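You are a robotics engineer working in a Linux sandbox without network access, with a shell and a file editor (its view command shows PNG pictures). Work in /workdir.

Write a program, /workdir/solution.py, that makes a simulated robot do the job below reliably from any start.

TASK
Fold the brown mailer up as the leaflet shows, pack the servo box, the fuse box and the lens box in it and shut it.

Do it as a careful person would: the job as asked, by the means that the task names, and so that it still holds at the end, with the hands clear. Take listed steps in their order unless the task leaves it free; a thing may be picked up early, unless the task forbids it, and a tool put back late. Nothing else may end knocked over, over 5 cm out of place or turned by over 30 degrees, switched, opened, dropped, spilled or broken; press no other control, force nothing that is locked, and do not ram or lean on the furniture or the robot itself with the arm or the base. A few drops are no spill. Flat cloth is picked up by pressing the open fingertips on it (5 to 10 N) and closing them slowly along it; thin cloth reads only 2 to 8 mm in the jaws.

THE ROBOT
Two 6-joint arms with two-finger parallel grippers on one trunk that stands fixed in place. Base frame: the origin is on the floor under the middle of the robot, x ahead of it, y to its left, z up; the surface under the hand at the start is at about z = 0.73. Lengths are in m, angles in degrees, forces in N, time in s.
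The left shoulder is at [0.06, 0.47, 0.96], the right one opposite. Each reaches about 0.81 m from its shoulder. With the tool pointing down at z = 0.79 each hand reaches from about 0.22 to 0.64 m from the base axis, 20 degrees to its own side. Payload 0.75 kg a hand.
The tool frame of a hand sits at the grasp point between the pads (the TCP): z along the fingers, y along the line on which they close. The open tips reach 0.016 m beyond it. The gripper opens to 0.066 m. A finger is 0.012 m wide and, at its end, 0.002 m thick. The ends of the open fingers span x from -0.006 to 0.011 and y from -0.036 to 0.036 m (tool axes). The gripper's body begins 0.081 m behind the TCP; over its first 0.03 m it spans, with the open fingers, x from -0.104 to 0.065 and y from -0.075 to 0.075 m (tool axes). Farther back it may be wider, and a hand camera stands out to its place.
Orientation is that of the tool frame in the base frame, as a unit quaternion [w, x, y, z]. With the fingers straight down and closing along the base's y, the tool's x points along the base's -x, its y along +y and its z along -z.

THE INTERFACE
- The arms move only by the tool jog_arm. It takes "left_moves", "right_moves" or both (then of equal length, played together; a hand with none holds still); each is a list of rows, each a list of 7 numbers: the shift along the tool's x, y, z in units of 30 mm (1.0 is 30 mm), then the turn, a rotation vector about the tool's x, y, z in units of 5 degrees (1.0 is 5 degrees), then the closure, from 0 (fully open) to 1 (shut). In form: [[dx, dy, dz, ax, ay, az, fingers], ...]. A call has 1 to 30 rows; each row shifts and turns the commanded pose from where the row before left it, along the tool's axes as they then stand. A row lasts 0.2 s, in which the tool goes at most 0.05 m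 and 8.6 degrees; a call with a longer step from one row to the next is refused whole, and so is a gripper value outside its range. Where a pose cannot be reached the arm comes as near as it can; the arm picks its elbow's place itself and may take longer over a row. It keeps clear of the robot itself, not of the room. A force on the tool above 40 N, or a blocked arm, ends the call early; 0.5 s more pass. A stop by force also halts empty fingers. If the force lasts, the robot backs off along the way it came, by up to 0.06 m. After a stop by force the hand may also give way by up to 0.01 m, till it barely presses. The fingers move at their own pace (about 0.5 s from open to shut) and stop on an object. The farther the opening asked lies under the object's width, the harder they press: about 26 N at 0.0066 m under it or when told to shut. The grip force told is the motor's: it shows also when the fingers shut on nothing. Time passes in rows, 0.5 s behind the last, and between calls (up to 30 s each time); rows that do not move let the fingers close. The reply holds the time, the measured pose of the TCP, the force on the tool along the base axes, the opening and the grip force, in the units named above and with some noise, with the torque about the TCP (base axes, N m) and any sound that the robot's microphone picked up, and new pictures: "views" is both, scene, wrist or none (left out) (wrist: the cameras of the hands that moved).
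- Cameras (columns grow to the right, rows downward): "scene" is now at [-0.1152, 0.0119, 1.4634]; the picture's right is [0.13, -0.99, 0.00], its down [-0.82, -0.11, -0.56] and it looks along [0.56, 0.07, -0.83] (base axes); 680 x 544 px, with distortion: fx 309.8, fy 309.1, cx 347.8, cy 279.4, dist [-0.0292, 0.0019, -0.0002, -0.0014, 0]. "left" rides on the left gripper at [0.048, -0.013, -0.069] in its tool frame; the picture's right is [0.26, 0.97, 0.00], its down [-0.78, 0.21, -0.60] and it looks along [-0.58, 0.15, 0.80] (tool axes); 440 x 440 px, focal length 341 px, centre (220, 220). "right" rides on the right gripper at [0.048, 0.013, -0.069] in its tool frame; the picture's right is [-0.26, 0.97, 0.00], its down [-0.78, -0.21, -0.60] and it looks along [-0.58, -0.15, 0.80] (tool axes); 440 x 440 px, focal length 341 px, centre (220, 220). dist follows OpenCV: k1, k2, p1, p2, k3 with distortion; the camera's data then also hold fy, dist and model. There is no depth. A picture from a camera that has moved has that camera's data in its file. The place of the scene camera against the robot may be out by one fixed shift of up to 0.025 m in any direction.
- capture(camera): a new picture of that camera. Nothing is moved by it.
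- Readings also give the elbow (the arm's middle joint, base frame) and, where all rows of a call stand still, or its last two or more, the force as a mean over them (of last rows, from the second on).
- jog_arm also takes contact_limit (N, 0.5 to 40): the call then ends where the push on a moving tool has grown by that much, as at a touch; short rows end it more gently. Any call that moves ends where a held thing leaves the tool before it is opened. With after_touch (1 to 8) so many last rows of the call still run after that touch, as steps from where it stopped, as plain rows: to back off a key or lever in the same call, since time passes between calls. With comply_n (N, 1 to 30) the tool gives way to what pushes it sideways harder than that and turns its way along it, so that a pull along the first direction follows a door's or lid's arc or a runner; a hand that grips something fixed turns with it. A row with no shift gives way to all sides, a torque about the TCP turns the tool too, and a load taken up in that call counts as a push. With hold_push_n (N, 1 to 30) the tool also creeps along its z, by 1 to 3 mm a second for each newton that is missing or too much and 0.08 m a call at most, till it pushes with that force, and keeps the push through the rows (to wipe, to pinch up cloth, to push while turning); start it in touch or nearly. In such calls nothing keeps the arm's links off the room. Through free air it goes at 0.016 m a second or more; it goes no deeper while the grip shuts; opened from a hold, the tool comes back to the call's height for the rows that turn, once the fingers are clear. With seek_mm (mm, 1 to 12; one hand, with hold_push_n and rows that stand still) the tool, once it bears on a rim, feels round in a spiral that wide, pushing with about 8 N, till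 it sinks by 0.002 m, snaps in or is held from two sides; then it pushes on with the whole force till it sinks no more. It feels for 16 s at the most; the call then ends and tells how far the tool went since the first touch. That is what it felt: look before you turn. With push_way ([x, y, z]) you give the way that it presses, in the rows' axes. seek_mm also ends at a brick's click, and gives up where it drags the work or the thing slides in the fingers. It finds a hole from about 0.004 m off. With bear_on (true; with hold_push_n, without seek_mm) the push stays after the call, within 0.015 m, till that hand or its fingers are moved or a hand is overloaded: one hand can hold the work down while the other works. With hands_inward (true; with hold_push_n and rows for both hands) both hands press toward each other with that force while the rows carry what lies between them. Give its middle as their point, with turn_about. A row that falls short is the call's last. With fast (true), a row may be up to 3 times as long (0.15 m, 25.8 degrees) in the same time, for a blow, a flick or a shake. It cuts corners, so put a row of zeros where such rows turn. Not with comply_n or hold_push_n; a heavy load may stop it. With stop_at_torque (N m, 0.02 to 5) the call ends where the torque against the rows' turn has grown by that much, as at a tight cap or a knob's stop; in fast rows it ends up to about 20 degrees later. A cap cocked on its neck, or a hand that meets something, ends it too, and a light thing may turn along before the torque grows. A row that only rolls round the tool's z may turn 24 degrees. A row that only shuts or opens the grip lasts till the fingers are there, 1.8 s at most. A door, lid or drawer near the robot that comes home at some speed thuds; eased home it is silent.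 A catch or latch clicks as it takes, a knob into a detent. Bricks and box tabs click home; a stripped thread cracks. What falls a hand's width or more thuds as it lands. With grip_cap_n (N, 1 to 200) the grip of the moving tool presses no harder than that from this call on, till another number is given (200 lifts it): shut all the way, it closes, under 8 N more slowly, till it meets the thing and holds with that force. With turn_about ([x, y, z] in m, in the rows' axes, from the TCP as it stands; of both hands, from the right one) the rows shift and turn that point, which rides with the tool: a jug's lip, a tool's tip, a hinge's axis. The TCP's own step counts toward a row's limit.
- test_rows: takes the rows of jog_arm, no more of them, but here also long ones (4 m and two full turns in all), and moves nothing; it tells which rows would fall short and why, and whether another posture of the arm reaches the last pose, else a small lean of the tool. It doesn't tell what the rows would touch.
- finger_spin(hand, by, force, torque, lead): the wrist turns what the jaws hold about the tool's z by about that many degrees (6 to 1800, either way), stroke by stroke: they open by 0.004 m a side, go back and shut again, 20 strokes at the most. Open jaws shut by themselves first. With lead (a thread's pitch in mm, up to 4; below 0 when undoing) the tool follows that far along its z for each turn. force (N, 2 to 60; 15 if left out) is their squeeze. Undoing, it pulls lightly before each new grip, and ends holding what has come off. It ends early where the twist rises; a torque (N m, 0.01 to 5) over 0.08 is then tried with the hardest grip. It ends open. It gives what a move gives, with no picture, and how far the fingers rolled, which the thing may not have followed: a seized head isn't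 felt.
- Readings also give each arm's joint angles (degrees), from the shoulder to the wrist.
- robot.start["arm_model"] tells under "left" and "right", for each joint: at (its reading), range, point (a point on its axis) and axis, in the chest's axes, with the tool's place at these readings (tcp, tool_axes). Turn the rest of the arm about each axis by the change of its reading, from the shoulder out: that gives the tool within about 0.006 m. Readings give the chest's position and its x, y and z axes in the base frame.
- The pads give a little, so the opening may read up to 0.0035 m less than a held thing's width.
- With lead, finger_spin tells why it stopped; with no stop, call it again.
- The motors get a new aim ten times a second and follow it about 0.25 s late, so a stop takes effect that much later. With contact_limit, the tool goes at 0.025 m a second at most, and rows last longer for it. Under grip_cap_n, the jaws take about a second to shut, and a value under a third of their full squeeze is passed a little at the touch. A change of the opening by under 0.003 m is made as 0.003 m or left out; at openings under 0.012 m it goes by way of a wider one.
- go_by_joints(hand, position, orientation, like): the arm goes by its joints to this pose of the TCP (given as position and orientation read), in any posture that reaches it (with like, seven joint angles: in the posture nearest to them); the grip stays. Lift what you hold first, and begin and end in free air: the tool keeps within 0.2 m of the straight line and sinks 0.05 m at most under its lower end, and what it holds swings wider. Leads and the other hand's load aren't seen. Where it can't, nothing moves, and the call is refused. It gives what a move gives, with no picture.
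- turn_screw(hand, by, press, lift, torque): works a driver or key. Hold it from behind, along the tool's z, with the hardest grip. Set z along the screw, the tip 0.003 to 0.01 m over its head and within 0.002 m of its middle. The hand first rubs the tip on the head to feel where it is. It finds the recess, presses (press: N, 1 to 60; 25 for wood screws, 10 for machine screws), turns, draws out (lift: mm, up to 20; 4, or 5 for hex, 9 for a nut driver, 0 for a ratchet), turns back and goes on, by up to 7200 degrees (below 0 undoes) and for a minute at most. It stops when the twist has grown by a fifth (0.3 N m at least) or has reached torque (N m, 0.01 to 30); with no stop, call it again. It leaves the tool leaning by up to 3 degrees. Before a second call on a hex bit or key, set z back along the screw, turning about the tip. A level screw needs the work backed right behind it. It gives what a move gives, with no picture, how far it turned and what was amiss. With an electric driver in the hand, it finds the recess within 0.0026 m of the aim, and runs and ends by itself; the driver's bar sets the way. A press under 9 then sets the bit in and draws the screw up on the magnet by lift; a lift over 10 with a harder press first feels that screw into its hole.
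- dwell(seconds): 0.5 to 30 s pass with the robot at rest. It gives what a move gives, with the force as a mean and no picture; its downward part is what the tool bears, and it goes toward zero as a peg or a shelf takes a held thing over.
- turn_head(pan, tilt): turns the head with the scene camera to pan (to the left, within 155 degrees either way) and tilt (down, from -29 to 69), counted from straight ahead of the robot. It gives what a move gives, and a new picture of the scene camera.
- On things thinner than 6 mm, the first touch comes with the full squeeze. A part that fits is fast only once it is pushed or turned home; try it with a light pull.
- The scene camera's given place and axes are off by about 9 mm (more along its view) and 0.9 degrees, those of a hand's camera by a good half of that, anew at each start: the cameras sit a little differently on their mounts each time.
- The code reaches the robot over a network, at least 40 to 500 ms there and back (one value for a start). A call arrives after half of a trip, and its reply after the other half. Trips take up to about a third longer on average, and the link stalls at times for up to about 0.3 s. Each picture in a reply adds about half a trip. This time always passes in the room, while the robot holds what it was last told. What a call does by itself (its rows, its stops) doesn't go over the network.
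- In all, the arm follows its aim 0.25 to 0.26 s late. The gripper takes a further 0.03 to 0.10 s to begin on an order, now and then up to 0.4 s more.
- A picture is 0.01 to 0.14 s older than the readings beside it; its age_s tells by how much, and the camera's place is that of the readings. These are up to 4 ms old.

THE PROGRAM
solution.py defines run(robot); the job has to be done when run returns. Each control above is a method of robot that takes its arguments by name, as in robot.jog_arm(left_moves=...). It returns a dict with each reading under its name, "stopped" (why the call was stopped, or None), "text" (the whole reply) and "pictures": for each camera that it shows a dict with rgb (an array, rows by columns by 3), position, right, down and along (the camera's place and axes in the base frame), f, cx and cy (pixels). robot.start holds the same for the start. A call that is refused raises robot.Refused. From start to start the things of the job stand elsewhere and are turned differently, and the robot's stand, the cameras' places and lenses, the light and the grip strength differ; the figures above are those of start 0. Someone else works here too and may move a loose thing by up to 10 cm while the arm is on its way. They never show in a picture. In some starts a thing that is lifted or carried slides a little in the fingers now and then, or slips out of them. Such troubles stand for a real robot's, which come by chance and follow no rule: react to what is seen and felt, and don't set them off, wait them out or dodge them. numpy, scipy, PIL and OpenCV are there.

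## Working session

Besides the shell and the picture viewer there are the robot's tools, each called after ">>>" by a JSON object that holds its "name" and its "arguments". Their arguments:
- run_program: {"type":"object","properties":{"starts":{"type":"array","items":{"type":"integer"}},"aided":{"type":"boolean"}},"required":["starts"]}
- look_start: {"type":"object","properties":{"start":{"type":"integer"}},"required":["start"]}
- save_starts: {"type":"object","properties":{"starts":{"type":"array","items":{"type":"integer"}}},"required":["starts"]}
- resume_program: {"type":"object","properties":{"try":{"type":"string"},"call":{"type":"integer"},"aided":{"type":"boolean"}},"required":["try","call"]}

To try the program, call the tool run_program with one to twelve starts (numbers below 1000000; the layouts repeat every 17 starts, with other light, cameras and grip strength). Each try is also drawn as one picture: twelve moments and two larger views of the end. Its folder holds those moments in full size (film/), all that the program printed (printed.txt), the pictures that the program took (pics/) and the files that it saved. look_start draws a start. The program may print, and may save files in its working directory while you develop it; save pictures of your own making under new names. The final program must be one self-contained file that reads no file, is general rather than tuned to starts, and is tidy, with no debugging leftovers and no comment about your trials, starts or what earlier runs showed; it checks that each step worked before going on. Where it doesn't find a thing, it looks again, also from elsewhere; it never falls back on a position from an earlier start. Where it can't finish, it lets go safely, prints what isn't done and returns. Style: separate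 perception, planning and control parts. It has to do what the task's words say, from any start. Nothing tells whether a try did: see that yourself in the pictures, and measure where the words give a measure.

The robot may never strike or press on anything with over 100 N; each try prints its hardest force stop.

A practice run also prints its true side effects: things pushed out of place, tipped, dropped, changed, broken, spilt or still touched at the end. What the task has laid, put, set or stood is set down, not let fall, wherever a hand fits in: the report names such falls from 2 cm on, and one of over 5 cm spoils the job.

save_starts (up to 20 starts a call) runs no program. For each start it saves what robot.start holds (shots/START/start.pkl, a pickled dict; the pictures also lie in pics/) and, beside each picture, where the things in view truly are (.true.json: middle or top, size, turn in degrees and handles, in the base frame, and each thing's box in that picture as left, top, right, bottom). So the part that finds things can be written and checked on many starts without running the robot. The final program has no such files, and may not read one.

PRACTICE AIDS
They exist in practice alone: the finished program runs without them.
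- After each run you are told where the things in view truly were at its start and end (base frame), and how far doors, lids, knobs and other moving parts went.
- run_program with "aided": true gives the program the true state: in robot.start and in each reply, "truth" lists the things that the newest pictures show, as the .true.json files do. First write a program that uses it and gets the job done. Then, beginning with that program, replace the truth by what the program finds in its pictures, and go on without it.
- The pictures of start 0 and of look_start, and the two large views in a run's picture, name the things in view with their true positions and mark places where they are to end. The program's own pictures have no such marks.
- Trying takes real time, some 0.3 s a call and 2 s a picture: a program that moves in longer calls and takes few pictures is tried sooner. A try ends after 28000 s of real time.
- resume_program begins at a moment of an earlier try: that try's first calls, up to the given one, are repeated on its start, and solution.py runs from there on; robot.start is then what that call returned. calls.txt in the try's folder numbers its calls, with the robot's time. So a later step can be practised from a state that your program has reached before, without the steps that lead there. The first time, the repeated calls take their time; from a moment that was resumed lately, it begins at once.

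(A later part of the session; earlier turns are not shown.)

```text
truly, parts that move: brown mailer right outer wall turns from 90 (shut) to 0 (open) degrees: -0 at the start, -3.4 to 90.5 on the way, 89.5 at the end; brown mailer right wall top turns from 90 (shut) to 0 (open) degrees: 0 at the start, -2.3 to 98 on the way, 91.2 at the end; brown mailer right back ear turns from 90 (shut) to 0 (open) degrees: 0 at the start, -4.4 to 145.8 on the way, 89.5 at the end; brown mailer right inner wall turns from 90 (shut) to 0 (open) degrees: 0 at the start, 0 to 110 on the way, 88.1 at the end; brown mailer left back ear turns from 90 (shut) to 0 (open) degrees: 0 at the start, -1.2 to 146.5 on the way, 89.5 at the end; brown mailer right front ear turns from 90 (shut) to 0 (open) degrees: -0 at the start, -4.4 to 161.9 on the way, 89.5 at the end; brown mailer left inner wall turns from 90 (shut) to 0 (open) degrees: 0 at the start, 0 to 107.5 on the way, 93.1 at the end; brown mailer left wall top turns from 90 (shut) to 0 (open) degrees: 0 at the start, -0.5 to 98.1 on the way, 86.2 at the end
DONE

start 6: the program ran to its end; ended at 1760 s after 761 calls; force stops 0; side effects: none; picture: runs/090_start6/film.png
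truly, at the start (base frame, m): brown mailer middle [0.344, 0.061, 0.731], turned -100.0 degrees; servo box middle [0.464, -0.163, 0.739], turned 73.0 degrees; brown mailer inside top [0.348, 0.061, 0.733], turned -100.0 degrees; fuse box middle [0.3, 0.353, 0.739], turned -173.0 degrees; lens box middle [0.423, 0.326, 0.739], turned 26.0 degrees; measuring glass middle [0.405, 0.43, 0.763], turned -70.0 degrees; brown mailer right outer wall middle [0.322, -0.06, 0.731], turned to -0.0 degrees (shut 90.0, open 0.0); brown mailer right front ear middle [0.241, -0.037, 0.731], turned to -0.0 degrees (shut 90.0, open 0.0); brown mailer right wall top middle [0.317, -0.092, 0.731], turned to 0.0 degrees (shut 90.0, open 0.0); brown mailer right inner wall middle [0.311, -0.124, 0.731], turned to 0.0 degrees (shut 90.0, open 0.0); hopper cover middle [0.3, 0.495, 0.742], turned -90.0 degrees; brown mailer left inner wall middle [0.377, 0.247, 0.731], turned to 0.0 degrees (shut 90.0, open 0.0); brown mailer right back ear middle [0.407, -0.067, 0.731], turned to 0.0 degrees (shut 90.0, open 0.0); brown mailer left wall top middle [0.371, 0.215, 0.731], turned to 0.0 degrees (shut 90.0, open 0.0); brown mailer front wall middle [0.26, 0.076, 0.731], turned to 0.0 degrees (shut 90.0, open 0.0); glass cradle middle [0.51, 0.435, 0.742], turned -90.0 degrees
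truly, at the end (base frame, m): brown mailer middle [0.38, -0.016, 0.732], turned -91.0 degrees; hopper cover middle [0.3, 0.495, 0.742], turned -90.0 degrees; measuring glass middle [0.405, 0.43, 0.763], turned -70.0 degrees; clamp knob middle [0.28, 0.615, 0.741], turned -90.0 degrees; swing arm middle [0.359, 0.612, 0.741], turned -96.0 degrees; glass cradle middle [0.51, 0.435, 0.742], turned -90.0 degrees; brown mailer right wall top middle [0.379, -0.106, 0.79], turned to 95.0 degrees (shut 90.0, open 0.0); stand base middle [0.49, 0.605, 0.741], turned -90.0 degrees; brown mailer right outer wall middle [0.379, -0.11, 0.761], turned to 89.6 degrees (shut 90.0, open 0.0); brown mailer right inner wall middle [0.38, -0.103, 0.761], turned to 85.4 degrees (shut 90.0, open 0.0); brown mailer left wall top middle [0.381, 0.074, 0.791], turned to 86.1 degrees (shut 90.0, open 0.0); brown mailer left outer wall middle [0.381, 0.077, 0.761], turned to 89.5 degrees (shut 90.0, open 0.0); brown mailer left inner wall middle [0.381, 0.07, 0.762], turned to 93.2 degrees (shut 90.0, open 0.0); brown mailer left lid wing middle [0.382, 0.061, 0.767], turned to 102.8 degrees (shut 90.0, open 0.0); stopper rod middle [0.408, 0.79, 0.806], turned -90.0 degrees; brown mailer lid middle [0.381, -0.016, 0.788], turned to 91.4 degrees (shut 90.0, open 0.0)
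truly, parts that move: brown mailer right outer wall turns from 90 (shut) to 0 (open) degrees: -0 at the start, -2 to 90.6 on the way, 89.6 at the end; brown mailer right front ear turns from 90 (shut) to 0 (open) degrees: -0 at the start, -0 to 162.3 on the way, 89.5 at the end; brown mailer right wall top turns from 90 (shut) to 0 (open) degrees: 0 at the start, -0.5 to 98.1 on the way, 95 at the end; brown mailer right inner wall turns from 90 (shut) to 0 (open) degrees: 0 at the start, 0 to 109.6 on the way, 85.4 at the end; brown mailer left inner wall turns from 90 (shut) to 0 (open) degrees: 0 at the start, 0 to 109.2 on the way, 93.2 at the end; brown mailer right back ear turns from 90 (shut) to 0 (open) degrees: 0 at the start, -4.2 to 148.1 on the way, 89.5 at the end; brown mailer left wall top turns from 90 (shut) to 0 (open) degrees: 0 at the start, -0.3 to 98.1 on the way, 86.1 at the end; brown mailer front wall turns from 90 (shut) to 0 (open) degrees: 0 at the start, 0 to 133.5 on the way, 89.4 at the end
DONE

start 8: the program ran to its end; ended at 1247 s after 591 calls; force stops 0; side effects: none; picture: runs/090_start8/film.png
truly, at the start (base frame, m): brown mailer middle [0.274, 0.084, 0.731], turned -102.0 degrees; servo box middle [0.353, -0.118, 0.739], turned 12.0 degrees; brown mailer inside top [0.278, 0.083, 0.733], turned -102.0 degrees; fuse box middle [0.417, 0.324, 0.739], turned -114.0 degrees; lens box middle [0.312, 0.39, 0.739], turned 62.0 degrees; brown mailer right outer wall middle [0.25, -0.037, 0.731], turned to -0.0 degrees (shut 90.0, open 0.0); brown mailer right back ear middle [0.334, -0.046, 0.731], turned to 0.0 degrees (shut 90.0, open 0.0); brown mailer back wall middle [0.359, 0.066, 0.731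], turned to -0.0 degrees (shut 90.0, open 0.0); brown mailer right wall top middle [0.243, -0.069, 0.731], turned to 0.0 degrees (shut 90.0, open 0.0); brown mailer right inner wall middle [0.236, -0.101, 0.731], turned to 0.0 degrees (shut 90.0, open 0.0); brown mailer right lid wing middle [0.421, -0.053, 0.731], turned to 0.0 degrees (shut 90.0, open 0.0); brown mailer lid middle [0.441, 0.049, 0.731], turned to -0.0 degrees (shut 90.0, open 0.0); brown mailer left outer wall middle [0.299, 0.204, 0.731], turned to -0.0 degrees (shut 90.0, open 0.0); brown mailer left back ear middle [0.381, 0.179, 0.731], turned to 0.0 degrees (shut 90.0, open 0.0); measuring glass middle [0.305, 0.48, 0.763], turned -70.0 degrees; brown mailer left front ear middle [0.215, 0.213, 0.731], turned to -0.0 degrees (shut 90.0, open 0.0)
truly, at the end (base frame, m): brown mailer middle [0.364, 0.037, 0.731], turned -79.0 degrees; servo box middle [0.487, -0.193, 0.739], turned -180.0 degrees; brown mailer inside top [0.368, 0.037, 0.733], turned -79.0 degrees; fuse box middle [0.417, 0.324, 0.739], turned -114.0 degrees; lens box middle [0.312, 0.39, 0.739], turned 62.0 degrees; measuring glass middle [0.305, 0.48, 0.763], turned -70.0 degrees; brown mailer left inner wall middle [0.334, 0.197, 0.794], turned to 21.3 degrees (shut 90.0, open 0.0); glass cradle middle [0.41, 0.485, 0.742], turned -90.0 degrees; brown mailer left wall top middle [0.338, 0.179, 0.767], turned to 0.9 degrees (shut 90.0, open 0.0); brown mailer left lid wing middle [0.423, 0.153, 0.844], turned to 1.6 degrees (shut 90.0, open 0.0); brown mailer left outer wall middle [0.343, 0.152, 0.748], turned to 34.9 degrees (shut 90.0, open 0.0); swing arm middle [0.259, 0.662, 0.741], turned -96.0 degrees; brown mailer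 left front ear middle [0.313, 0.116, 0.763], turned to 96.2 degrees (shut 90.0, open 0.0); brown mailer left back ear middle [0.385, 0.134, 0.764], turned to 86.2 degrees (shut 90.0, open 0.0); brown mailer right inner wall middle [0.398, -0.145, 0.745], turned to 24.1 degrees (shut 90.0, open 0.0); stand base middle [0.39, 0.655, 0.741], turned -90.0 degrees
truly, parts that move: brown mailer right outer wall turns from 90 (shut) to 0 (open) degrees: -0 at the start, -7.4 to 2.5 on the way, 0.6 at the end; brown mailer right back ear turns from 90 (shut) to 0 (open) degrees: 0 at the start, -1.2 to 145.3 on the way, 69.5 at the end; brown mailer back wall turns from 90 (shut) to 0 (open) degrees: -0 at the start, -0.1 to 135.2 on the way, 78.3 at the end; brown mailer right wall top turns from 90 (shut) to 0 (open) degrees: 0 at the start, -1.7 to 5.8 on the way, 0.5 at the end; brown mailer right inner wall turns from 90 (shut) to 0 (open) degrees: 0 at the start, 0 to 57.3 on the way, 24.1 at the end; brown mailer right lid wing turns from 90 (shut) to 0 (open) degrees: 0 at the start, 0 to 0.9 on the way, 0.5 at the end; brown mailer lid turns from 90 (shut) to 0 (open) degrees: -0 at the start, -0.7 to 12.1 on the way, -0.2 at the end; brown mailer left outer wall turns from 90 (shut) to 0 (open) degrees: -0 at the start, -0.1 to 81.8 on the way, 34.9 at the end
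STOPPED in fold and lock one side wall: could not lock the left wall

start 9: the program ran to its end; ended at 1781 s after 826 calls; force stops 0; side effects: none; picture: runs/090_start9/film.png
truly, at the start (base frame, m): brown mailer middle [0.279, 0.081, 0.731], turned -121.0 degrees; servo box middle [0.36, -0.196, 0.739], turned -162.0 degrees; brown mailer inside top [0.283, 0.078, 0.733], turned -121.0 degrees; fuse box middle [0.517, 0.248, 0.739], turned -29.0 degrees; lens box middle [0.258, 0.316, 0.739], turned -136.0 degrees; brown mailer right lid wing middle [0.371, -0.097, 0.731], turned to 0.0 degrees (shut 90.0, open 0.0); brown mailer right back ear middle [0.291, -0.062, 0.731], turned to 0.0 degrees (shut 90.0, open 0.0); brown mailer lid middle [0.425, -0.008, 0.731], turned to -0.0 degrees (shut 90.0, open 0.0); brown mailer back wall middle [0.353, 0.036, 0.731], turned to -0.0 degrees (shut 90.0, open 0.0); brown mailer right outer wall middle [0.215, -0.024, 0.731], turned to -0.0 degrees (shut 90.0, open 0.0); brown mailer right wall top middle [0.198, -0.052, 0.731], turned to 0.0 degrees (shut 90.0, open 0.0); brown mailer tuck flap middle [0.493, -0.051, 0.731], turned to -0.0 degrees (shut 90.0, open 0.0); brown mailer right inner wall middle [0.181, -0.08, 0.731], turned to 0.0 degrees (shut 90.0, open 0.0); measuring glass middle [0.355, 0.43, 0.763], turned -70.0 degrees; brown mailer left lid wing middle [0.479, 0.079, 0.731], turned to 0.0 degrees (shut 90.0, open 0.0); brown mailer left back ear middle [0.411, 0.134, 0.731], turned to 0.0 degrees (shut 90.0, open 0.0)
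truly, at the end (base frame, m): brown mailer middle [0.381, -0.011, 0.731], turned -90.0 degrees; measuring glass middle [0.355, 0.43, 0.763], turned -70.0 degrees; hopper cover middle [0.25, 0.495, 0.742], turned -90.0 degrees; glass cradle middle [0.46, 0.435, 0.742], turned -90.0 degrees; clamp knob middle [0.23, 0.615, 0.741], turned -90.0 degrees; swing arm middle [0.309, 0.612, 0.741], turned -96.0 degrees; stand base middle [0.44, 0.605, 0.741], turned -90.0 degrees; brown mailer right wall top middle [0.381, -0.101, 0.791], turned to 82.7 degrees (shut 90.0, open 0.0); brown mailer right outer wall middle [0.381, -0.104, 0.761], turned to 89.6 degrees (shut 90.0, open 0.0); brown mailer right inner wall middle [0.381, -0.097, 0.762], turned to 96.6 degrees (shut 90.0, open 0.0); brown mailer left wall top middle [0.38, 0.079, 0.791], turned to 81.4 degrees (shut 90.0, open 0.0); brown mailer left outer wall middle [0.38, 0.083, 0.761], turned to 89.6 degrees (shut 90.0, open 0.0); brown mailer left inner wall middle [0.38, 0.076, 0.763], turned to 97.8 degrees (shut 90.0, open 0.0); brown mailer left lid wing middle [0.381, 0.066, 0.767], turned to 102.7 degrees (shut 90.0, open 0.0); brown mailer left back ear middle [0.411, 0.079, 0.759], turned to 89.5 degrees (shut 90.0, open 0.0); stopper rod middle [0.358, 0.79, 0.806], turned -90.0 degrees
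truly, parts that move: brown mailer right lid wing turns from 90 (shut) to 0 (open) degrees: 0 at the start, 0 to 172 on the way, 102.7 at the end; brown mailer right back ear turns from 90 (shut) to 0 (open) degrees: 0 at the start, -3 to 147.6 on the way, 89.5 at the end; brown mailer lid turns from 90 (shut) to 0 (open) degrees: -0 at the start, -0.9 to 91.5 on the way, 91.4 at the end; brown mailer back wall turns from 90 (shut) to 0 (open) degrees: -0 at the start, -0.1 to 136.7 on the way, 91 at the end; brown mailer right outer wall turns from 90 (shut) to 0 (open) degrees: -0 at the start, -2 to 90.5 on the way, 89.6 at the end; brown mailer right wall top turns from 90 (shut) to 0 (open) degrees: 0 at the start, -1 to 98.2 on the way, 82.7 at the end; brown mailer tuck flap turns from 90 (shut) to 0 (open) degrees: -0 at the start, -0 to 106.5 on the way, 88.1 at the end; brown mailer right inner wall turns from 90 (shut) to 0 (open) degrees: 0 at the start, 0 to 109.7 on the way, 96.6 at the end
DONE

start 11: the program ran to its end; ended at 1893 s after 799 calls; force stops 0; side effects: none; picture: runs/090_start11/film.png
truly, at the start (base frame, m): brown mailer middle [0.3, 0.184, 0.731], turned -114.0 degrees; servo box middle [0.326, -0.127, 0.739], turned -19.0 degrees; brown mailer inside top [0.303, 0.182, 0.733], turned -114.0 degrees; fuse box middle [0.284, 0.432, 0.739], turned -134.0 degrees; lens box middle [0.463, 0.411, 0.739], turned 69.0 degrees; brown mailer right outer wall middle [0.249, 0.072, 0.731], turned to -0.0 degrees (shut 90.0, open 0.0); brown mailer right wall top middle [0.236, 0.042, 0.731], turned to 0.0 degrees (shut 90.0, open 0.0); brown mailer right back ear middle [0.33, 0.045, 0.731], turned to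 0.0 degrees (shut 90.0, open 0.0); brown mailer right inner wall middle [0.222, 0.012, 0.731], turned to 0.0 degrees (shut 90.0, open 0.0); measuring glass middle [0.355, 0.53, 0.763], turned -70.0 degrees; brown mailer right lid wing middle [0.413, 0.019, 0.731], turned to 0.0 degrees (shut 90.0, open 0.0); brown mailer back wall middle [0.378, 0.149, 0.731], turned to -0.0 degrees (shut 90.0, open 0.0); brown mailer front wall middle [0.222, 0.219, 0.731], turned to 0.0 degrees (shut 90.0, open 0.0); brown mailer left inner wall middle [0.377, 0.356, 0.731], turned to 0.0 degrees (shut 90.0, open 0.0); brown mailer lid middle [0.455, 0.114, 0.731], turned to -0.0 degrees (shut 90.0, open 0.0); glass cradle middle [0.46, 0.535, 0.742], turned -90.0 degrees
truly, at the end (base frame, m): brown mailer middle [0.39, 0.059, 0.731], turned -91.0 degrees; measuring glass middle [0.355, 0.53, 0.763], turned -70.0 degrees; hopper cover middle [0.25, 0.595, 0.742], turned -90.0 degrees; glass cradle middle [0.46, 0.535, 0.742], turned -90.0 degrees; brown mailer left wall top middle [0.393, 0.149, 0.791], turned to 82.1 degrees (shut 90.0, open 0.0); brown mailer left outer wall middle [0.393, 0.153, 0.761], turned to 89.6 degrees (shut 90.0, open 0.0); brown mailer left inner wall middle [0.393, 0.145, 0.762], turned to 97.1 degrees (shut 90.0, open 0.0); brown mailer left lid wing middle [0.393, 0.136, 0.767], turned to 102.8 degrees (shut 90.0, open 0.0); clamp knob middle [0.23, 0.715, 0.741], turned -90.0 degrees; swing arm middle [0.309, 0.712, 0.741], turned -96.0 degrees; brown mailer front wall middle [0.334, 0.06, 0.761], turned to 89.4 degrees (shut 90.0, open 0.0); brown mailer lid middle [0.391, 0.059, 0.788], turned to 91.4 degrees (shut 90.0, open 0.0); stand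 base middle [0.44, 0.705, 0.741], turned -90.0 degrees; brown mailer right wall top middle [0.388, -0.031, 0.79], turned to 91.5 degrees (shut 90.0, open 0.0); brown mailer back wall middle [0.446, 0.058, 0.761], turned to 91.0 degrees (shut 90.0, open 0.0); brown mailer right outer wall middle [0.388, -0.034, 0.761], turned to 89.5 degrees (shut 90.0, open 0.0)
truly, parts that move: brown mailer right outer wall turns from 90 (shut) to 0 (open) degrees: -0 at the start, -3.4 to 90.7 on the way, 89.5 at the end; brown mailer right wall top turns from 90 (shut) to 0 (open) degrees: 0 at the start, -1.4 to 98.5 on the way, 91.5 at the end; brown mailer right back ear turns from 90 (shut) to 0 (open) degrees: 0 at the start, -3.5 to 149.8 on the way, 89.5 at the end; brown mailer right inner wall turns from 90 (shut) to 0 (open) degrees: 0 at the start, 0 to 110.3 on the way, 87.8 at the end; brown mailer right lid wing turns from 90 (shut) to 0 (open) degrees: 0 at the start, 0 to 172 on the way, 102.7 at the end; brown mailer back wall turns from 90 (shut) to 0 (open) degrees: -0 at the start, -0.1 to 137 on the way, 91 at the end; brown mailer front wall turns from 90 (shut) to 0 (open) degrees: 0 at the start, 0 to 138 on the way, 89.4 at the end; brown mailer left inner wall turns from 90 (shut) to 0 (open) degrees: 0 at the start, 0 to 109.4 on the way, 97.1 at the end
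DONE

start 12: the program ran to its end; ended at 1937 s after 806 calls; force stops 0; side effects: none; picture: runs/090_start12/film.png
truly, at the start (base frame, m): brown mailer middle [0.286, -0.045, 0.731], turned -78.0 degrees; servo box middle [0.477, -0.236, 0.739], turned 81.0 degrees; brown mailer inside top [0.29, -0.045, 0.733], turned -78.0 degrees; fuse box middle [0.238, 0.276, 0.739], turned 42.0 degrees; lens box middle [0.391, 0.171, 0.739], turned -156.0 degrees; brown mailer left back ear middle [0.346, 0.084, 0.731], turned to 0.0 degrees (shut 90.0, open 0.0); brown mailer left inner wall middle [0.248, 0.139, 0.731], turned to 0.0 degrees (shut 90.0, open 0.0); measuring glass middle [0.355, 0.38, 0.763], turned -70.0 degrees; brown mailer left lid wing middle [0.433, 0.09, 0.731], turned to 0.0 degrees (shut 90.0, open 0.0); brown mailer right outer wall middle [0.311, -0.166, 0.731], turned to -0.0 degrees (shut 90.0, open 0.0); brown mailer left wall top middle [0.255, 0.107, 0.731], turned to 0.0 degrees (shut 90.0, open 0.0); brown mailer right back ear middle [0.392, -0.141, 0.731], turned to 0.0 degrees (shut 90.0, open 0.0); brown mailer right wall top middle [0.317, -0.198, 0.731], turned to 0.0 degrees (shut 90.0, open 0.0); brown mailer left outer wall middle [0.261, 0.075, 0.731], turned to -0.0 degrees (shut 90.0, open 0.0); brown mailer back wall middle [0.37, -0.028, 0.731], turned to -0.0 degrees (shut 90.0, open 0.0); brown mailer right inner wall middle [0.324, -0.23, 0.731], turned to 0.0 degrees (shut 90.0, open 0.0)
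truly, at the end (base frame, m): brown mailer middle [0.388, -0.04, 0.731], turned -85.0 degrees; servo box middle [0.399, -0.073, 0.742], turned 6.0 degrees; brown mailer inside top [0.392, -0.04, 0.733], turned -85.0 degrees; fuse box middle [0.411, -0.013, 0.742], turned -86.0 degrees; lens box middle [0.37, -0.016, 0.742], turned 95.0 degrees; measuring glass middle [0.355, 0.38, 0.763], turned -70.0 degrees; hopper cover middle [0.25, 0.445, 0.742], turned -90.0 degrees; clamp knob middle [0.23, 0.565, 0.741], turned -90.0 degrees; swing arm middle [0.309, 0.562, 0.741], turned -96.0 degrees; glass cradle middle [0.46, 0.385, 0.742], turned -90.0 degrees; stand base middle [0.44, 0.555, 0.741], turned -90.0 degrees; brown mailer right lid wing middle [0.403, -0.116, 0.824], turned to 102.9 degrees (shut 90.0, open 0.0); brown mailer right wall top middle [0.396, -0.13, 0.79], turned to 93.1 degrees (shut 90.0, open 0.0); brown mailer right outer wall middle [0.396, -0.133, 0.761], turned to 89.5 degrees (shut 90.0, open 0.0); brown mailer right inner wall middle [0.396, -0.126, 0.761], turned to 86.2 degrees (shut 90.0, open 0.0); brown mailer tuck flap middle [0.357, -0.043, 0.883], turned to 50.1 degrees (shut 90.0, open 0.0)
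truly, parts that move: brown mailer left back ear turns from 90 (shut) to 0 (open) degrees: 0 at the start, -1.2 to 145 on the way, 89.5 at the end; brown mailer left inner wall turns from 90 (shut) to 0 (open) degrees: 0 at the start, 0 to 110.1 on the way, 97.8 at the end; brown mailer left lid wing turns from 90 (shut) to 0 (open) degrees: 0 at the start, -24 to 172 on the way, 102.5 at the end; brown mailer right outer wall turns from 90 (shut) to 0 (open) degrees: -0 at the start, -5.3 to 90.6 on the way, 89.5 at the end; brown mailer left wall top turns from 90 (shut) to 0 (open) degrees: 0 at the start, -0.5 to 98.2 on the way, 81.5 at the end; brown mailer right back ear turns from 90 (shut) to 0 (open) degrees: 0 at the start, -4.4 to 149.6 on the way, 89.5 at the end; brown mailer right wall top turns from 90 (shut) to 0 (open) degrees: 0 at the start, -1.4 to 98.4 on the way, 93.1 at the end; brown mailer left outer wall turns from 90 (shut) to 0 (open) degrees: -0 at the start, -0.2 to 90.6 on the way, 89.6 at the end
STOPPED in shut the lid: could not fold the lid part

start 13: the program ran to its end; ended at 1855 s after 817 calls; force stops 0; side effects: none; picture: runs/090_start13/film.png
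truly, at the start (base frame, m): brown mailer middle [0.256, 0.061, 0.731], turned -86.0 degrees; servo box middle [0.302, -0.264, 0.739], turned -111.0 degrees; brown mailer inside top [0.26, 0.061, 0.733], turned -86.0 degrees; fuse box middle [0.25, 0.341, 0.739], turned 63.0 degrees; lens box middle [0.479, 0.257, 0.739], turned -28.0 degrees; brown mailer right outer wall middle [0.264, -0.062, 0.731], turned to -0.0 degrees (shut 90.0, open 0.0); brown mailer right wall top middle [0.266, -0.095, 0.731], turned to 0.0 degrees (shut 90.0, open 0.0); brown mailer right back ear middle [0.348, -0.048, 0.731], turned to 0.0 degrees (shut 90.0, open 0.0); brown mailer right inner wall middle [0.268, -0.127, 0.731], turned to 0.0 degrees (shut 90.0, open 0.0); brown mailer back wall middle [0.342, 0.066, 0.731], turned to -0.0 degrees (shut 90.0, open 0.0); brown mailer right lid wing middle [0.434, -0.032, 0.731], turned to 0.0 degrees (shut 90.0, open 0.0); brown mailer left back ear middle [0.334, 0.181, 0.731], turned to 0.0 degrees (shut 90.0, open 0.0); brown mailer lid middle [0.426, 0.072, 0.731], turned to -0.0 degrees (shut 90.0, open 0.0); measuring glass middle [0.355, 0.38, 0.763], turned -70.0 degrees; brown mailer left inner wall middle [0.244, 0.249, 0.731], turned to 0.0 degrees (shut 90.0, open 0.0); brown mailer left wall top middle [0.246, 0.216, 0.731], turned to 0.0 degrees (shut 90.0, open 0.0)
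truly, at the end (base frame, m): brown mailer middle [0.4, -0.019, 0.731], turned -86.0 degrees; servo box middle [0.412, -0.053, 0.742], turned 4.0 degrees; brown mailer inside top [0.404, -0.019, 0.733], turned -86.0 degrees; fuse box middle [0.426, 0.007, 0.742], turned -88.0 degrees; lens box middle [0.379, 0.005, 0.742], turned -87.0 degrees; measuring glass middle [0.355, 0.38, 0.763], turned -70.0 degrees; hopper cover middle [0.25, 0.445, 0.742], turned -90.0 degrees; clamp knob middle [0.23, 0.565, 0.741], turned -90.0 degrees; swing arm middle [0.309, 0.562, 0.741], turned -96.0 degrees; glass cradle middle [0.46, 0.385, 0.742], turned -90.0 degrees; stand base middle [0.44, 0.555, 0.741], turned -90.0 degrees; brown mailer right wall top middle [0.406, -0.109, 0.79], turned to 92.3 degrees (shut 90.0, open 0.0); brown mailer right lid wing middle [0.41, -0.096, 0.819], turned to 102.5 degrees (shut 90.0, open 0.0); brown mailer right outer wall middle [0.406, -0.113, 0.761], turned to 89.5 degrees (shut 90.0, open 0.0); brown mailer right inner wall middle [0.406, -0.105, 0.761], turned to 87.0 degrees (shut 90.0, open 0.0); stopper rod middle [0.358, 0.74, 0.806], turned -90.0 degrees
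truly, parts that move: brown mailer right outer wall turns from 90 (shut) to 0 (open) degrees: -0 at the start, -4.1 to 90.6 on the way, 89.5 at the end; brown mailer right wall top turns from 90 (shut) to 0 (open) degrees: 0 at the start, -1.9 to 98.2 on the way, 92.3 at the end; brown mailer right back ear turns from 90 (shut) to 0 (open) degrees: 0 at the start, -3.9 to 149.4 on the way, 89.5 at the end; brown mailer right inner wall turns from 90 (shut) to 0 (open) degrees: 0 at the start, 0 to 110.1 on the way, 87 at the end; brown mailer back wall turns from 90 (shut) to 0 (open) degrees: -0 at the start, -0.1 to 137.3 on the way, 89.3 at the end; brown mailer right lid wing turns from 90 (shut) to 0 (open) degrees: 0 at the start, 0 to 172 on the way, 102.5 at the end; brown mailer left back ear turns from 90 (shut) to 0 (open) degrees: 0 at the start, -1.2 to 145.7 on the way, 89.5 at the end; brown mailer lid turns from 90 (shut) to 0 (open) degrees: -0 at the start, -2 to 81.4 on the way, 41.3 at the end
STOPPED in shut the lid: could not fold the lid part

start 15: the program ran to its end; ended at 1733 s after 766 calls; force stops 0; side effects: none; picture: runs/090_start15/film.png
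truly, at the start (base frame, m): brown mailer middle [0.23, 0.191, 0.731], turned -107.0 degrees; servo box middle [0.45, -0.067, 0.739], turned -84.0 degrees; brown mailer inside top [0.234, 0.19, 0.733], turned -107.0 degrees; fuse box middle [0.394, 0.412, 0.739], turned 25.0 degrees; lens box middle [0.439, 0.321, 0.739], turned -70.0 degrees; brown mailer right back ear middle [0.278, 0.057, 0.731], turned to 0.0 degrees (shut 90.0, open 0.0); brown mailer right outer wall middle [0.195, 0.073, 0.731], turned to -0.0 degrees (shut 90.0, open 0.0); brown mailer right wall top middle [0.185, 0.042, 0.731], turned to 0.0 degrees (shut 90.0, open 0.0); brown mailer right lid wing middle [0.364, 0.042, 0.731], turned to 0.0 degrees (shut 90.0, open 0.0); brown mailer right inner wall middle [0.176, 0.011, 0.731], turned to 0.0 degrees (shut 90.0, open 0.0); brown mailer back wall middle [0.313, 0.166, 0.731], turned to -0.0 degrees (shut 90.0, open 0.0); brown mailer lid middle [0.393, 0.142, 0.731], turned to -0.0 degrees (shut 90.0, open 0.0); measuring glass middle [0.305, 0.48, 0.763], turned -70.0 degrees; brown mailer tuck flap middle [0.471, 0.118, 0.731], turned to -0.0 degrees (shut 90.0, open 0.0); brown mailer left inner wall middle [0.284, 0.371, 0.731], turned to 0.0 degrees (shut 90.0, open 0.0); brown mailer left wall top middle [0.275, 0.34, 0.731], turned to 0.0 degrees (shut 90.0, open 0.0)
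truly, at the end (base frame, m): brown mailer middle [0.377, 0.009, 0.731], turned -91.0 degrees; measuring glass middle [0.305, 0.48, 0.763], turned -70.0 degrees; glass cradle middle [0.41, 0.485, 0.742], turned -90.0 degrees; swing arm middle [0.259, 0.662, 0.741], turned -96.0 degrees; stand base middle [0.39, 0.655, 0.741], turned -90.0 degrees; brown mailer left wall top middle [0.38, 0.099, 0.791], turned to 88.5 degrees (shut 90.0, open 0.0); brown mailer right wall top middle [0.375, -0.081, 0.791], turned to 89.4 degrees (shut 90.0, open 0.0); brown mailer left outer wall middle [0.38, 0.103, 0.761], turned to 89.5 degrees (shut 90.0, open 0.0); brown mailer left inner wall middle [0.38, 0.096, 0.762], turned to 90.8 degrees (shut 90.0, open 0.0); brown mailer right outer wall middle [0.375, -0.084, 0.761], turned to 89.5 degrees (shut 90.0, open 0.0); brown mailer left lid wing middle [0.38, 0.086, 0.767], turned to 102.8 degrees (shut 90.0, open 0.0); brown mailer right inner wall middle [0.375, -0.077, 0.762], turned to 89.9 degrees (shut 90.0, open 0.0); parcel tape roll middle [0.63, 0.34, 0.754], turned 90.0 degrees; chalk box middle [0.57, -0.182, 0.742], turned -86.0 degrees; bean stand leaflet middle [0.599, 0.655, 0.863], turned -90.0 degrees; brown mailer front wall middle [0.321, 0.011, 0.761], turned to 89.4 degrees (shut 90.0, open 0.0)
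truly, parts that move: brown mailer right back ear turns from 90 (shut) to 0 (open) degrees: 0 at the start, -1.5 to 147.6 on the way, 89.5 at the end; brown mailer right outer wall turns from 90 (shut) to 0 (open) degrees: -0 at the start, -2.7 to 90.5 on the way, 89.5 at the end; brown mailer right wall top turns from 90 (shut) to 0 (open) degrees: 0 at the start, -0.6 to 98 on the way, 89.4 at the end; brown mailer right lid wing turns from 90 (shut) to 0 (open) degrees: 0 at the start, 0 to 172 on the way, 102.7 at the end; brown mailer right inner wall turns from 90 (shut) to 0 (open) degrees: 0 at the start, 0 to 109.7 on the way, 89.9 at the end; brown mailer back wall turns from 90 (shut) to 0 (open) degrees: -0 at the start, -0.1 to 135.5 on the way, 91 at the end; brown mailer lid turns from 90 (shut) to 0 (open) degrees: -0 at the start, -2.2 to 91.5 on the way, 91.4 at the end; brown mailer tuck flap turns from 90 (shut) to 0 (open) degrees: -0 at the start, -0.3 to 105.2 on the way, 88.1 at the end
DONE
```

```bash
cd /workdir; for s in 0 1 8 12 13; do W=150 dev/S 090_start$s/ 2>/dev/null | tail -n 0; echo "--- $s"; grep -E '^(==|While|RESULT)|FALSE' runs/090_start$s/log.txt | awk '/STEP fold and lock one/{p=1} p' | cut -c1-180; done
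```

```text
--- 0
== 405 t=1011 STEP fold and lock one side wall M393,13,-2 f=68 b=64 lfe=96 lbe=88 li=18 rfe=96 rbe=87
== 405 t=1011 lock the left wall M393,13,-2 f=68 b=64 lfe=96 lbe=88 li=18 rfe=96 rbe=87
== 490 t=1195 STEP fold and lock the other side wall M393,7,-1 f=88 b=91 lfe=90 lbe=90 lo=90 lt=85 li=94 rfe=98 rbe=88
== 490 t=1195 lock the right wall M393,7,-1 f=88 b=91 lfe=90 lbe=90 lo=90 lt=85 li=94 rfe=98 rbe=88
While trying to lock the right wall: go_by_joints was refused (it found no way there; nothing moved).
#558 LOOK lock_side  3.1s dP-3.0,0.0,0.1 rt=100~11(58)! FALSE ri=101~10(31)! FALSE 
== 558 t=1336 lock the right wall M394,4,-2 f=89 lfe=90 lt=86 ro=51 rt=58 ri=31
#562 LOOK lock_side/clamp/approach left 5.8s dP-4.4,0.4,0.1 rt=102~11 ri=99~10(31)! FALSE missed ['t']
#571 LOOK lock_side/fold_wall/approach right 6.7s dP-4.9,-0.3,-0.2 rt=104~9(58)! FALSE ri=97~9(31)! FALSE missed ['t']
While trying to lock the right wall: a move was cut short (stopped in row 19 (right hand): the force on the tool passed its limit at 40 N (the readings are from after the stop); th
#586 LOOK lock_side  3.0s dP-2.8,-0.9,0.2 rt=105~11(58)! FALSE ri=97~11(31)! FALSE 
== 586 t=1424 lock the right wall M399,8,-1 lt=86 ro=50 rt=58 ri=31
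#590 LOOK lock_side/clamp/approach left 3.6s dP-4.7,0.2,0.2 rfe=90~3(96)! rt=106~11 ri=95~10(31)! FALSE 
#599 LOOK lock_side/fold_wall/approach right 7.3s dP-4.5,-0.0,-0.1 rt=109~9(58)! FALSE ri=92~9(31)! FALSE missed ['t']
While trying to lock the right wall: a move was cut short (stopped in row 17 (right hand): the force on the tool passed its limit at 40 N (the readings are from after the stop); th
#614 LOOK lock_side  3.2s dP-3.2,-0.9,0.3 rt=106~11(58)! FALSE ri=94~11(31)! FALSE 
== 614 t=1509 lock the right wall M401,9,0 lo=90 lt=86 rt=58 ri=31
#618 LOOK lock_side/clamp/approach left 3.6s dP-4.5,-0.0,0.1 lw=-1~1(1)! rt=108~10 ri=92~10(31)! FALSE 
#627 LOOK fold_wall/roll_wall/approach right 4.0s dP-4.4,1.3,0.1 lw=-1~1(1)! rbe=90~3(87)! rt=109~10(58)! FALSE ri=91~10(31)! FALSE unseen {'right'} 
While trying to lock the right wall: a move was cut short (stopped in row 5 (right hand): the force on the tool passed its limit at 40 N (the readings are from after the stop); the
#655 LOOK lock_side  2.4s dP-3.5,-2.1,0.4 lw=-1~1(1)! rt=104~11(63)! FALSE ri=97~11(21)! FALSE 
== 655 t=1615 lock the right wall M410,17,2 lo=90 lt=86 li=94 rt=63 ri=21
#668 LOOK fold_wall/roll_wall/approach right 6.5s dP-3.9,1.9,0.0 lw=-2~1(1)! rfe=93~2(96)! rbe=93~2(87)! rt=105~10(63)! FALSE ri=95~10(21)! FALSE unseen {'right'} missed ['t']
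While trying to lock the right wall: a move was cut short (stopped in row 5 (right hand): the force on the tool passed its limit at 40 N (the readings are from after the stop); the
#696 LOOK lock_side  2.0s dP-4.0,-1.2,0.2 lw=-1~1(1)! rt=96~11(66)! ri=94~11(14)! FALSE 
RESULT STOPPED in fold and lock the other side wall: could not lock the right wall t=1724 cpu=213 M416,19,4 lo=90 lt=86 li=94 rt=66 ri=14
--- 1
== 407 t=890 STEP fold and lock one side wall M377,-22,-1 f=69 b=65 lfe=95 lbe=89 li=18 rfe=97
== 407 t=890 lock the left wall M377,-22,-1 f=69 b=65 lfe=95 lbe=89 li=18 rfe=97
== 496 t=1051 STEP fold and lock the other side wall M376,-37,0 f=87 b=88 lfe=90 lbe=90 lo=90 lt=89 li=91 rfe=94 rbe=84
== 496 t=1051 lock the right wall M376,-37,0 f=87 b=88 lfe=90 lbe=90 lo=90 lt=89 li=91 rfe=94 rbe=84
== 578 t=1187 STEP pack the boxes M377,-33,0 f=89 rfe=90 ro=90 rt=84 ri=96
== 579 t=1187 pack the servo box M377,-33,0 ro=90 rt=84 ri=96
== 594 t=1223 pack the fuse box M377,-33,0 f=89 b=89 lt=88 li=91 rfe=90 ro=90 rt=84 ri=96
== 608 t=1259 pack the fuse box M377,-33,0 f=89 b=89 lfe=90 lo=90 lt=88 li=91 rt=84 ri=96
While trying to pack the fuse box: no free place for the fuse box.
== 617 t=1306 pack the fuse box M377,-33,0 f=89 rfe=90 ro=90 rt=84 ri=96
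While trying to pack the fuse box: no free place for the fuse box.
== 622 t=1340 pack the fuse box M377,-33,0 f=89 rfe=90 ro=90 rt=84 ri=96
While trying to pack the fuse box: no free place for the fuse box.
== 627 t=1373 pack the fuse box M377,-33,0 f=89 rfe=90 ro=90 rt=84 ri=96
While trying to pack the fuse box: no free place for the fuse box.
== 632 t=1407 pack the fuse box M377,-33,0 f=89 rfe=90 ro=90 rt=84 ri=96
While trying to pack the fuse box: no free place for the fuse box.
RESULT STOPPED in pack the boxes: could not pack the fuse box t=1441 cpu=413 M377,-33,0 f=89 rfe=90 ro=90 rt=84 ri=96
--- 8
== 392 t=846 STEP fold and lock one side wall M383,15,0 f=69 b=63 lfe=97 lbe=86 li=19 rfe=97 rbe=86
== 392 t=846 lock the left wall M383,15,0 f=69 b=63 lfe=97 lbe=86 li=19 rfe=97 rbe=86
#442 LOOK lock_side/stand_walls/measure left 1.8s dP1.3,-0.4,0.0 f=84~0(78)! FALSE rfe=97~1(93)! rbe=85~1(79)! FALSE 
#446 LOOK lock_side/stand_walls/measure left 1.2s dP1.3,-0.9,-0.0 f=84~0(81)! rfe=97~1(92)! FALSE rbe=84~1(77)! FALSE ri=28~1(25)! 
#450 LOOK lock_side/stand_walls/measure left 1.2s dP1.2,-0.3,0.2 lt=-1~4 li=24~4 rfe=99~2(92)! FALSE rbe=87~3(76)! FALSE ri=29~1(25)! 
#456 LOOK lock_side/stand_walls/measure left 3.5s dP1.2,-3.6,-0.7 f=92~1(75)! FALSE l=2~1(-1)! lt=-5~3 li=26~4(22)! rbe=85~2(79)! FALSE ri=30~1(26)! missed ['lw']
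While trying to lock the left wall: the front and back walls do not stand upright.
== 472 t=1007 lock the left wall M368,43,12 f=82 b=72 lfe=96 lbe=86 lo=35 li=22
#475 LOOK lock_side/stand_walls/approach right 3.4s dP2.2,-1.4,0.4 lfe=93~2(96)! lt=-3~5 li=25~5 rfe=99~5(82)! FALSE 
#483 LOOK lock_side/stand_walls/measure left 1.7s dP0.6,0.5,-0.0 lt=-2~4 li=26~4 rfe=96~2(84)! FALSE 
#487 LOOK lock_side/stand_walls/measure left 1.1s dP1.3,-0.3,-0.1 lt=-2~4(1)! li=26~4(22)! rfe=96~2(84)! FALSE rbe=88~1(85)! 
#491 LOOK fold_wall/roll_wall/approach left 2.0s dP1.6,-0.2,0.2 lt=-2~4(1)! li=27~4(22)! rfe=96~2(83)! FALSE rbe=88~1(84)! unseen {'left'} missed ['lo']
While trying to lock the left wall: a move was cut short (out of reach).
== 503 t=1072 lock the left wall M366,41,11 f=82 b=78 lfe=96 lbe=86 lo=35 li=21 ri=24
#506 LOOK lock_side/stand_walls/approach right 1.0s dP2.2,-2.2,0.5 lt=-2~4 li=25~4 rfe=94~2(78)! FALSE rbe=84~1(80)! 
#514 LOOK lock_side/stand_walls/measure left 1.1s dP0.3,0.3,0.2 lt=-1~4 li=26~4 rfe=94~2(77)! FALSE rbe=84~1(77)! FALSE 
#518 LOOK lock_side/stand_walls/measure left 1.2s dP1.2,0.1,0.1 lt=-2~3(1)! li=26~3(21)! rfe=93~1(76)! FALSE rbe=83~1(76)! FALSE 
#522 LOOK fold_wall/roll_wall/approach left 2.2s dP1.7,-0.0,0.3 lt=-2~3(1)! li=26~3(21)! rfe=93~1(75)! FALSE rbe=83~1(75)! FALSE unseen {'left'} missed ['lo']
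While trying to lock the left wall: a move was cut short (out of reach).
== 534 t=1134 lock the left wall M368,41,11 f=82 b=78 lfe=96 lbe=86 lo=35 li=21 ri=24
#537 LOOK lock_side/stand_walls/approach right 0.9s dP1.1,-1.8,0.3 lt=-1~3 li=25~3 rfe=92~2(78)! FALSE rbe=82~2(71)! FALSE 
#545 LOOK lock_side/stand_walls/measure left 1.0s dP1.2,-1.2,-0.1 li=26~3(21)! rfe=92~1(76)! FALSE rbe=82~2(68)! FALSE ri=27~1(24)! 
#549 LOOK lock_side/stand_walls/measure left 1.1s dP1.3,-1.3,-0.1 lt=-3~3(1)! li=26~3(21)! rfe=91~1(76)! FALSE rbe=79~1(67)! FALSE ri=27~1(24)! 
#553 LOOK fold_wall/roll_wall/approach left 1.9s dP1.8,-1.2,0.2 lt=-3~3(1)! li=27~3(21)! rfe=90~1(76)! FALSE rbe=79~2(66)! FALSE ri=27~1(24)! unseen {'left'} missed ['lo']
While trying to lock the left wall: a move was cut short (out of reach).
== 565 t=1193 lock the left wall M366,39,11 f=82 b=78 lfe=96 lbe=86 lo=35 li=21 ri=24
#579 LOOK fold_wall/roll_wall/approach left 0.9s dP1.3,-0.9,-0.0 lt=-2~4(1)! li=26~4(21)! rbe=70~1(64)! FALSE unseen {'left'} 
While trying to lock the left wall: a move was cut short (out of reach).
RESULT STOPPED in fold and lock one side wall: could not lock the left wall t=1247 cpu=194 M364,37,11 f=82 b=78 lfe=96 lbe=86 lo=35 li=21 ri=24
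--- 12
== 402 t=958 STEP fold and lock one side wall M378,-21,0 f=69 b=64 lfe=98 lbe=86 li=19 rfe=96
== 402 t=958 lock the left wall M378,-21,0 f=69 b=64 lfe=98 lbe=86 li=19 rfe=96
While trying to lock the left wall: the front and back walls do not stand upright.
== 461 t=1092 lock the left wall M380,-31,3 f=70 li=22 rfe=96 ri=22
== 512 t=1186 STEP fold and lock the other side wall M381,-34,3 f=89 b=88 lfe=90 lbe=90 lo=90 lt=81 li=98 rfe=99 rbe=90
== 512 t=1186 lock the right wall M381,-34,3 f=89 b=88 lfe=90 lbe=90 lo=90 lt=81 li=98 rfe=99 rbe=90
#515 LOOK lift/clamp/approach left 2.3s dP4.8,0.1,-0.6 lt=86~1(81)! FALSE li=94~1(98)! rbe=87~1(90)! missed ['t']
#524 LOOK lift/lift_wall/approach right 1.4s dP5.0,0.8,-0.7 lt=86~1(81)! FALSE li=94~1(99)! FALSE 
== 594 t=1330 STEP pack the boxes M381,-32,3 f=89 rfe=90 ro=90 rt=83 ri=96
== 595 t=1330 pack the servo box M381,-32,3 f=89 rfe=90 ro=90 rt=83 ri=96
== 609 t=1376 pack the fuse box M381,-32,3 f=89 b=89 lt=81 li=98 rfe=90 ro=90 rt=83 ri=96
== 624 t=1417 pack the lens box M381,-32,3 f=89 b=89 lo=90 lt=81 li=98 ro=90 rt=83 ri=96
== 642 t=1482 STEP bend the tuck and the wings M381,-32,3 f=89 b=89 lo=90 lt=81 li=98 ro=90 rt=83 ri=96
== 642 t=1482 fold the tuck part M381,-32,3 f=89 b=89 lo=90 lt=81 li=98 ro=90 rt=83 ri=96
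== 665 t=1552 fold the right wing part M381,-32,3 f=90 b=89 t=60 lo=90 lt=81 li=98 ro=90 rt=83 ri=96
== 686 t=1620 fold the left wing part M381,-32,3 f=90 b=90 lo=90 lt=81 li=98 rbe=90 rw=103 ro=90 rt=83 ri=96
== 718 t=1717 STEP shut the lid M381,-32,3 f=90 b=90 t=59 lw=103 lt=81 rbe=90 rw=103 ro=90 rt=83 ri=96
== 718 t=1717 fold the lid part M381,-32,3 f=90 b=90 t=59 lw=103 lt=81 rbe=90 rw=103 ro=90 rt=83 ri=96
== 718 t=1717 fold the lid part M381,-32,3 f=90 b=90 t=59 lw=103 lt=81 rbe=90 rw=103 ro=90 rt=83 ri=96
#729 LOOK crease/crease_lid/approach left 1.0s dP6.1,-0.4,-0.2 lt=85~1(81)! li=94~1(98)! rt=86~1(94)! FALSE ri=94~1(86)! FALSE 
#743 LOOK shut/crease/measure left 4.7s dP4.4,-1.3,-0.2 lt=85~1(81)! li=94~1(98)! rt=86~1(94)! FALSE ri=94~1(86)! FALSE 
#746 LOOK shut/crease/measure left 5.3s dP4.7,-1.3,-0.3 lt=85~1(81)! li=94~1(98)! rt=86~1(94)! FALSE ri=94~1(86)! FALSE 
While trying to fold the lid part: the left arm cannot reach [ 0.4 -0.1  0.9].
#758 LOOK   1.0s dP9.0,-2.0,-0.3 l=76~12 t=75~10(60)! lw=103~4 rw=103~4 rt=86~1(93)! FALSE ri=94~1(86)! FALSE 
== 758 t=1819 fold the lid part M383,-32,3 t=60 rw=103 ro=90 rt=93 ri=86
== 758 t=1819 fold the lid part M383,-32,3 t=60 rw=103 ro=90 rt=93 ri=86
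#761 LOOK hold_wall/bear_on/approach right 3.9s dP6.4,0.6,-0.4 l=83~0(50)! FALSE t=75~10(60)! lw=103~4 lt=85~1(81)! rw=102~4 rt=86~1(93)! FALSE ri=93~1(86)! FALSE 
#768 LOOK crease/crease_lid/approach left 2.6s dP5.0,-0.4,-0.0 l=83~1(50)! FALSE t=75~10(60)! lw=103~4 lt=85~1(81)! li=94~1(98)! rw=102~4 rt=86~1(94)! FALSE ri=93~1(86)! FALSE 
#776 LOOK shut/crease/measure left 3.6s dP5.8,-1.5,-0.3 lw=103~4 lt=85~1(81)! li=94~1(98)! rw=102~4 rt=86~1(94)! FALSE ri=93~1(86)! FALSE 
#779 LOOK shut/crease/measure left 6.0s dP6.0,-0.7,-0.4 lt=86~1(82)! li=94~1(98)! rt=86~1(94)! FALSE ri=94~1(86)! FALSE unseen {'scene'} 
While trying to fold the lid part: the left arm cannot reach [ 0.4 -0.1  0.9].
#791 LOOK   1.2s dP6.4,-0.5,0.3 t=56~7(50)! lw=104~4 rw=102~4 rt=86~1(93)! FALSE ri=94~1(86)! FALSE 
== 791 t=1911 fold the lid part M388,-40,5 t=50 rw=103 ro=90 rt=93 ri=86
#794 LOOK hold_wall/bear_on/approach right 1.7s dP5.2,-0.4,-0.0 t=54~5(50)! lw=104~4 rt=86~1(93)! FALSE ri=93~1(86)! FALSE 
While trying to fold the lid part: the left arm cannot reach [ 0.4 -0.1  0.9].
#806 LOOK   1.2s dP6.9,-0.9,0.3 t=62~7(50)! lw=103~4 rw=103~4 rt=86~1(93)! FALSE ri=93~1(86)! FALSE 
RESULT STOPPED in shut the lid: could not fold the lid part t=1937 cpu=270 M388,-40,5 t=50 rw=103 ro=90 rt=93 ri=86
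--- 13
== 368 t=802 STEP fold and lock one side wall M384,-22,-2 f=69 b=64 lfe=96 lbe=86 li=18 rfe=96
== 368 t=802 lock the left wall M384,-22,-2 f=69 b=64 lfe=96 lbe=86 li=18 rfe=96
== 457 t=967 STEP fold and lock the other side wall M385,-35,0 f=89 b=90 lfe=90 lbe=90 lo=90 lt=86 li=93 rfe=97 rbe=90
== 457 t=967 lock the right wall M385,-35,0 f=89 b=90 lfe=90 lbe=90 lo=90 lt=86 li=93 rfe=97 rbe=90
== 539 t=1102 STEP pack the boxes M388,-29,3 f=89 rfe=90 ro=90 rt=86 ri=93
== 540 t=1102 pack the servo box M388,-29,3 ro=90 rt=86 ri=93
== 553 t=1133 pack the fuse box M388,-29,3 f=89 b=90 lo=90 lt=87 li=93 ro=90 rt=86 ri=93
== 567 t=1165 pack the fuse box M388,-29,3 f=89 lo=90 lt=87 li=93
== 580 t=1190 pack the lens box M388,-29,3 f=89 b=90 lo=90 lt=87 li=93 rfe=90 rt=86 ri=93
== 634 t=1363 STEP bend the tuck and the wings M388,-29,3 f=89 b=90 lt=87 li=93 ro=90 rt=86 ri=93
== 634 t=1363 fold the tuck part M388,-29,3 f=89 b=90 lt=87 li=93 ro=90 rt=86 ri=93
== 659 t=1435 fold the right wing part M387,-29,3 f=90 b=90 t=59 lo=90 lt=87 ro=90 rt=86 ri=93
== 678 t=1488 fold the left wing part M387,-29,3 f=90 b=89 lo=90 lt=87 li=93 rfe=90 rw=103 ro=90 rt=86 ri=93
== 711 t=1581 STEP shut the lid M387,-30,3 f=90 b=89 t=58 lw=103 lt=87 rfe=90 rw=103 ro=90 rt=86 ri=93
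== 711 t=1581 fold the lid part M387,-30,3 f=90 b=89 t=58 lw=103 lt=87 rfe=90 rw=103 ro=90 rt=86 ri=93
== 711 t=1581 fold the lid part M387,-30,3 f=90 b=89 t=58 lw=103 lt=87 rfe=90 rw=103 ro=90 rt=86 ri=93
#722 LOOK crease/crease_lid/approach left 1.0s dP3.5,1.8,0.4 rt=86~1(94)! FALSE ri=94~1(86)! FALSE 
#736 LOOK shut/crease/measure left 4.4s dP2.1,1.8,0.5 rt=86~1(94)! FALSE ri=94~1(86)! FALSE 
#739 LOOK shut/crease/measure left 5.1s dP1.9,1.4,0.4 rt=86~1(94)! FALSE ri=94~1(86)! FALSE 
While trying to fold the lid part: the left arm cannot reach [ 0.4 -0.1  0.9].
#751 LOOK   0.8s dP6.0,1.5,0.3 l=73~12 t=75~10 lw=103~4 rw=102~4 rt=86~1(93)! FALSE ri=94~1(86)! FALSE 
== 751 t=1674 fold the lid part M388,-28,3 rw=103 ro=90 rt=93 ri=86
== 751 t=1674 fold the lid part M388,-28,3 rw=103 ro=90 rt=93 ri=86
#754 LOOK hold_wall/bear_on/approach right 4.2s dP2.3,0.2,0.4 l=86~0(50)! FALSE t=75~10(59)! lw=103~4 rw=102~4 rt=87~1(93)! FALSE ri=94~1(86)! FALSE 
#761 LOOK crease/crease_lid/approach left 2.9s dP2.4,1.7,0.5 l=88~0(55)! FALSE t=85~10(61)! lw=103~7 rw=102~6 rt=87~1(93)! FALSE ri=94~1(86)! FALSE 
#769 LOOK shut/crease/measure left 5.8s dP2.6,1.5,0.3 lw=103~7 rw=102~6 rt=87~1(93)! FALSE ri=94~1(87)! FALSE 
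#772 LOOK shut/crease/measure left 8.7s dP2.7,1.3,0.2 lw=102~6 rw=101~6 rt=87~1(93)! FALSE ri=94~1(87)! FALSE 
While trying to fold the lid part: the left arm cannot reach [ 0.4 -0.1  0.9].
#784 LOOK   1.0s dP4.1,0.6,0.2 l=70~15 t=75~10 lw=103~4 rw=102~4 rt=87~1(93)! FALSE ri=94~1(87)! FALSE 
== 784 t=1764 fold the lid part M390,-23,3 rw=103 ro=90 rt=93 ri=87
== 784 t=1764 fold the lid part M390,-23,3 rw=103 ro=90 rt=93 ri=87
#787 LOOK hold_wall/bear_on/approach right 8.8s dP4.2,0.9,0.2 l=74~14(41)! t=75~10(59)! lw=103~4 rw=102~4 rt=87~1(93)! FALSE ri=94~1(87)! FALSE unseen {'right'} missed ['l']
#794 LOOK crease/crease_lid/approach left 5.2s dP4.2,0.9,0.2 l=74~14(48)! t=75~10(59)! lw=103~4 rw=102~4 rt=87~1(92)! FALSE ri=94~1(87)! FALSE unseen {'left', 'scene'} 
#803 LOOK shut/crease/measure left 3.0s dP2.3,1.5,0.3 lw=103~4 rw=101~4 rt=87~1(92)! FALSE ri=94~1(87)! FALSE 
#806 LOOK shut/crease/measure left 5.5s dP2.3,1.8,0.2 rt=87~1(92)! FALSE ri=94~1(87)! FALSE unseen {'scene'} 
While trying to fold the lid part: the left arm cannot reach [ 0.4 -0.   0.9].
#817 LOOK   1.1s dP3.5,1.2,0.0 l=62~15 t=76~9 lw=103~4 rw=102~4 rt=87~1(92)! FALSE ri=94~1(87)! FALSE 
RESULT STOPPED in shut the lid: could not fold the lid part t=1855 cpu=285 M400,-19,4 rw=102 ro=90 rt=92 ri=87
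```

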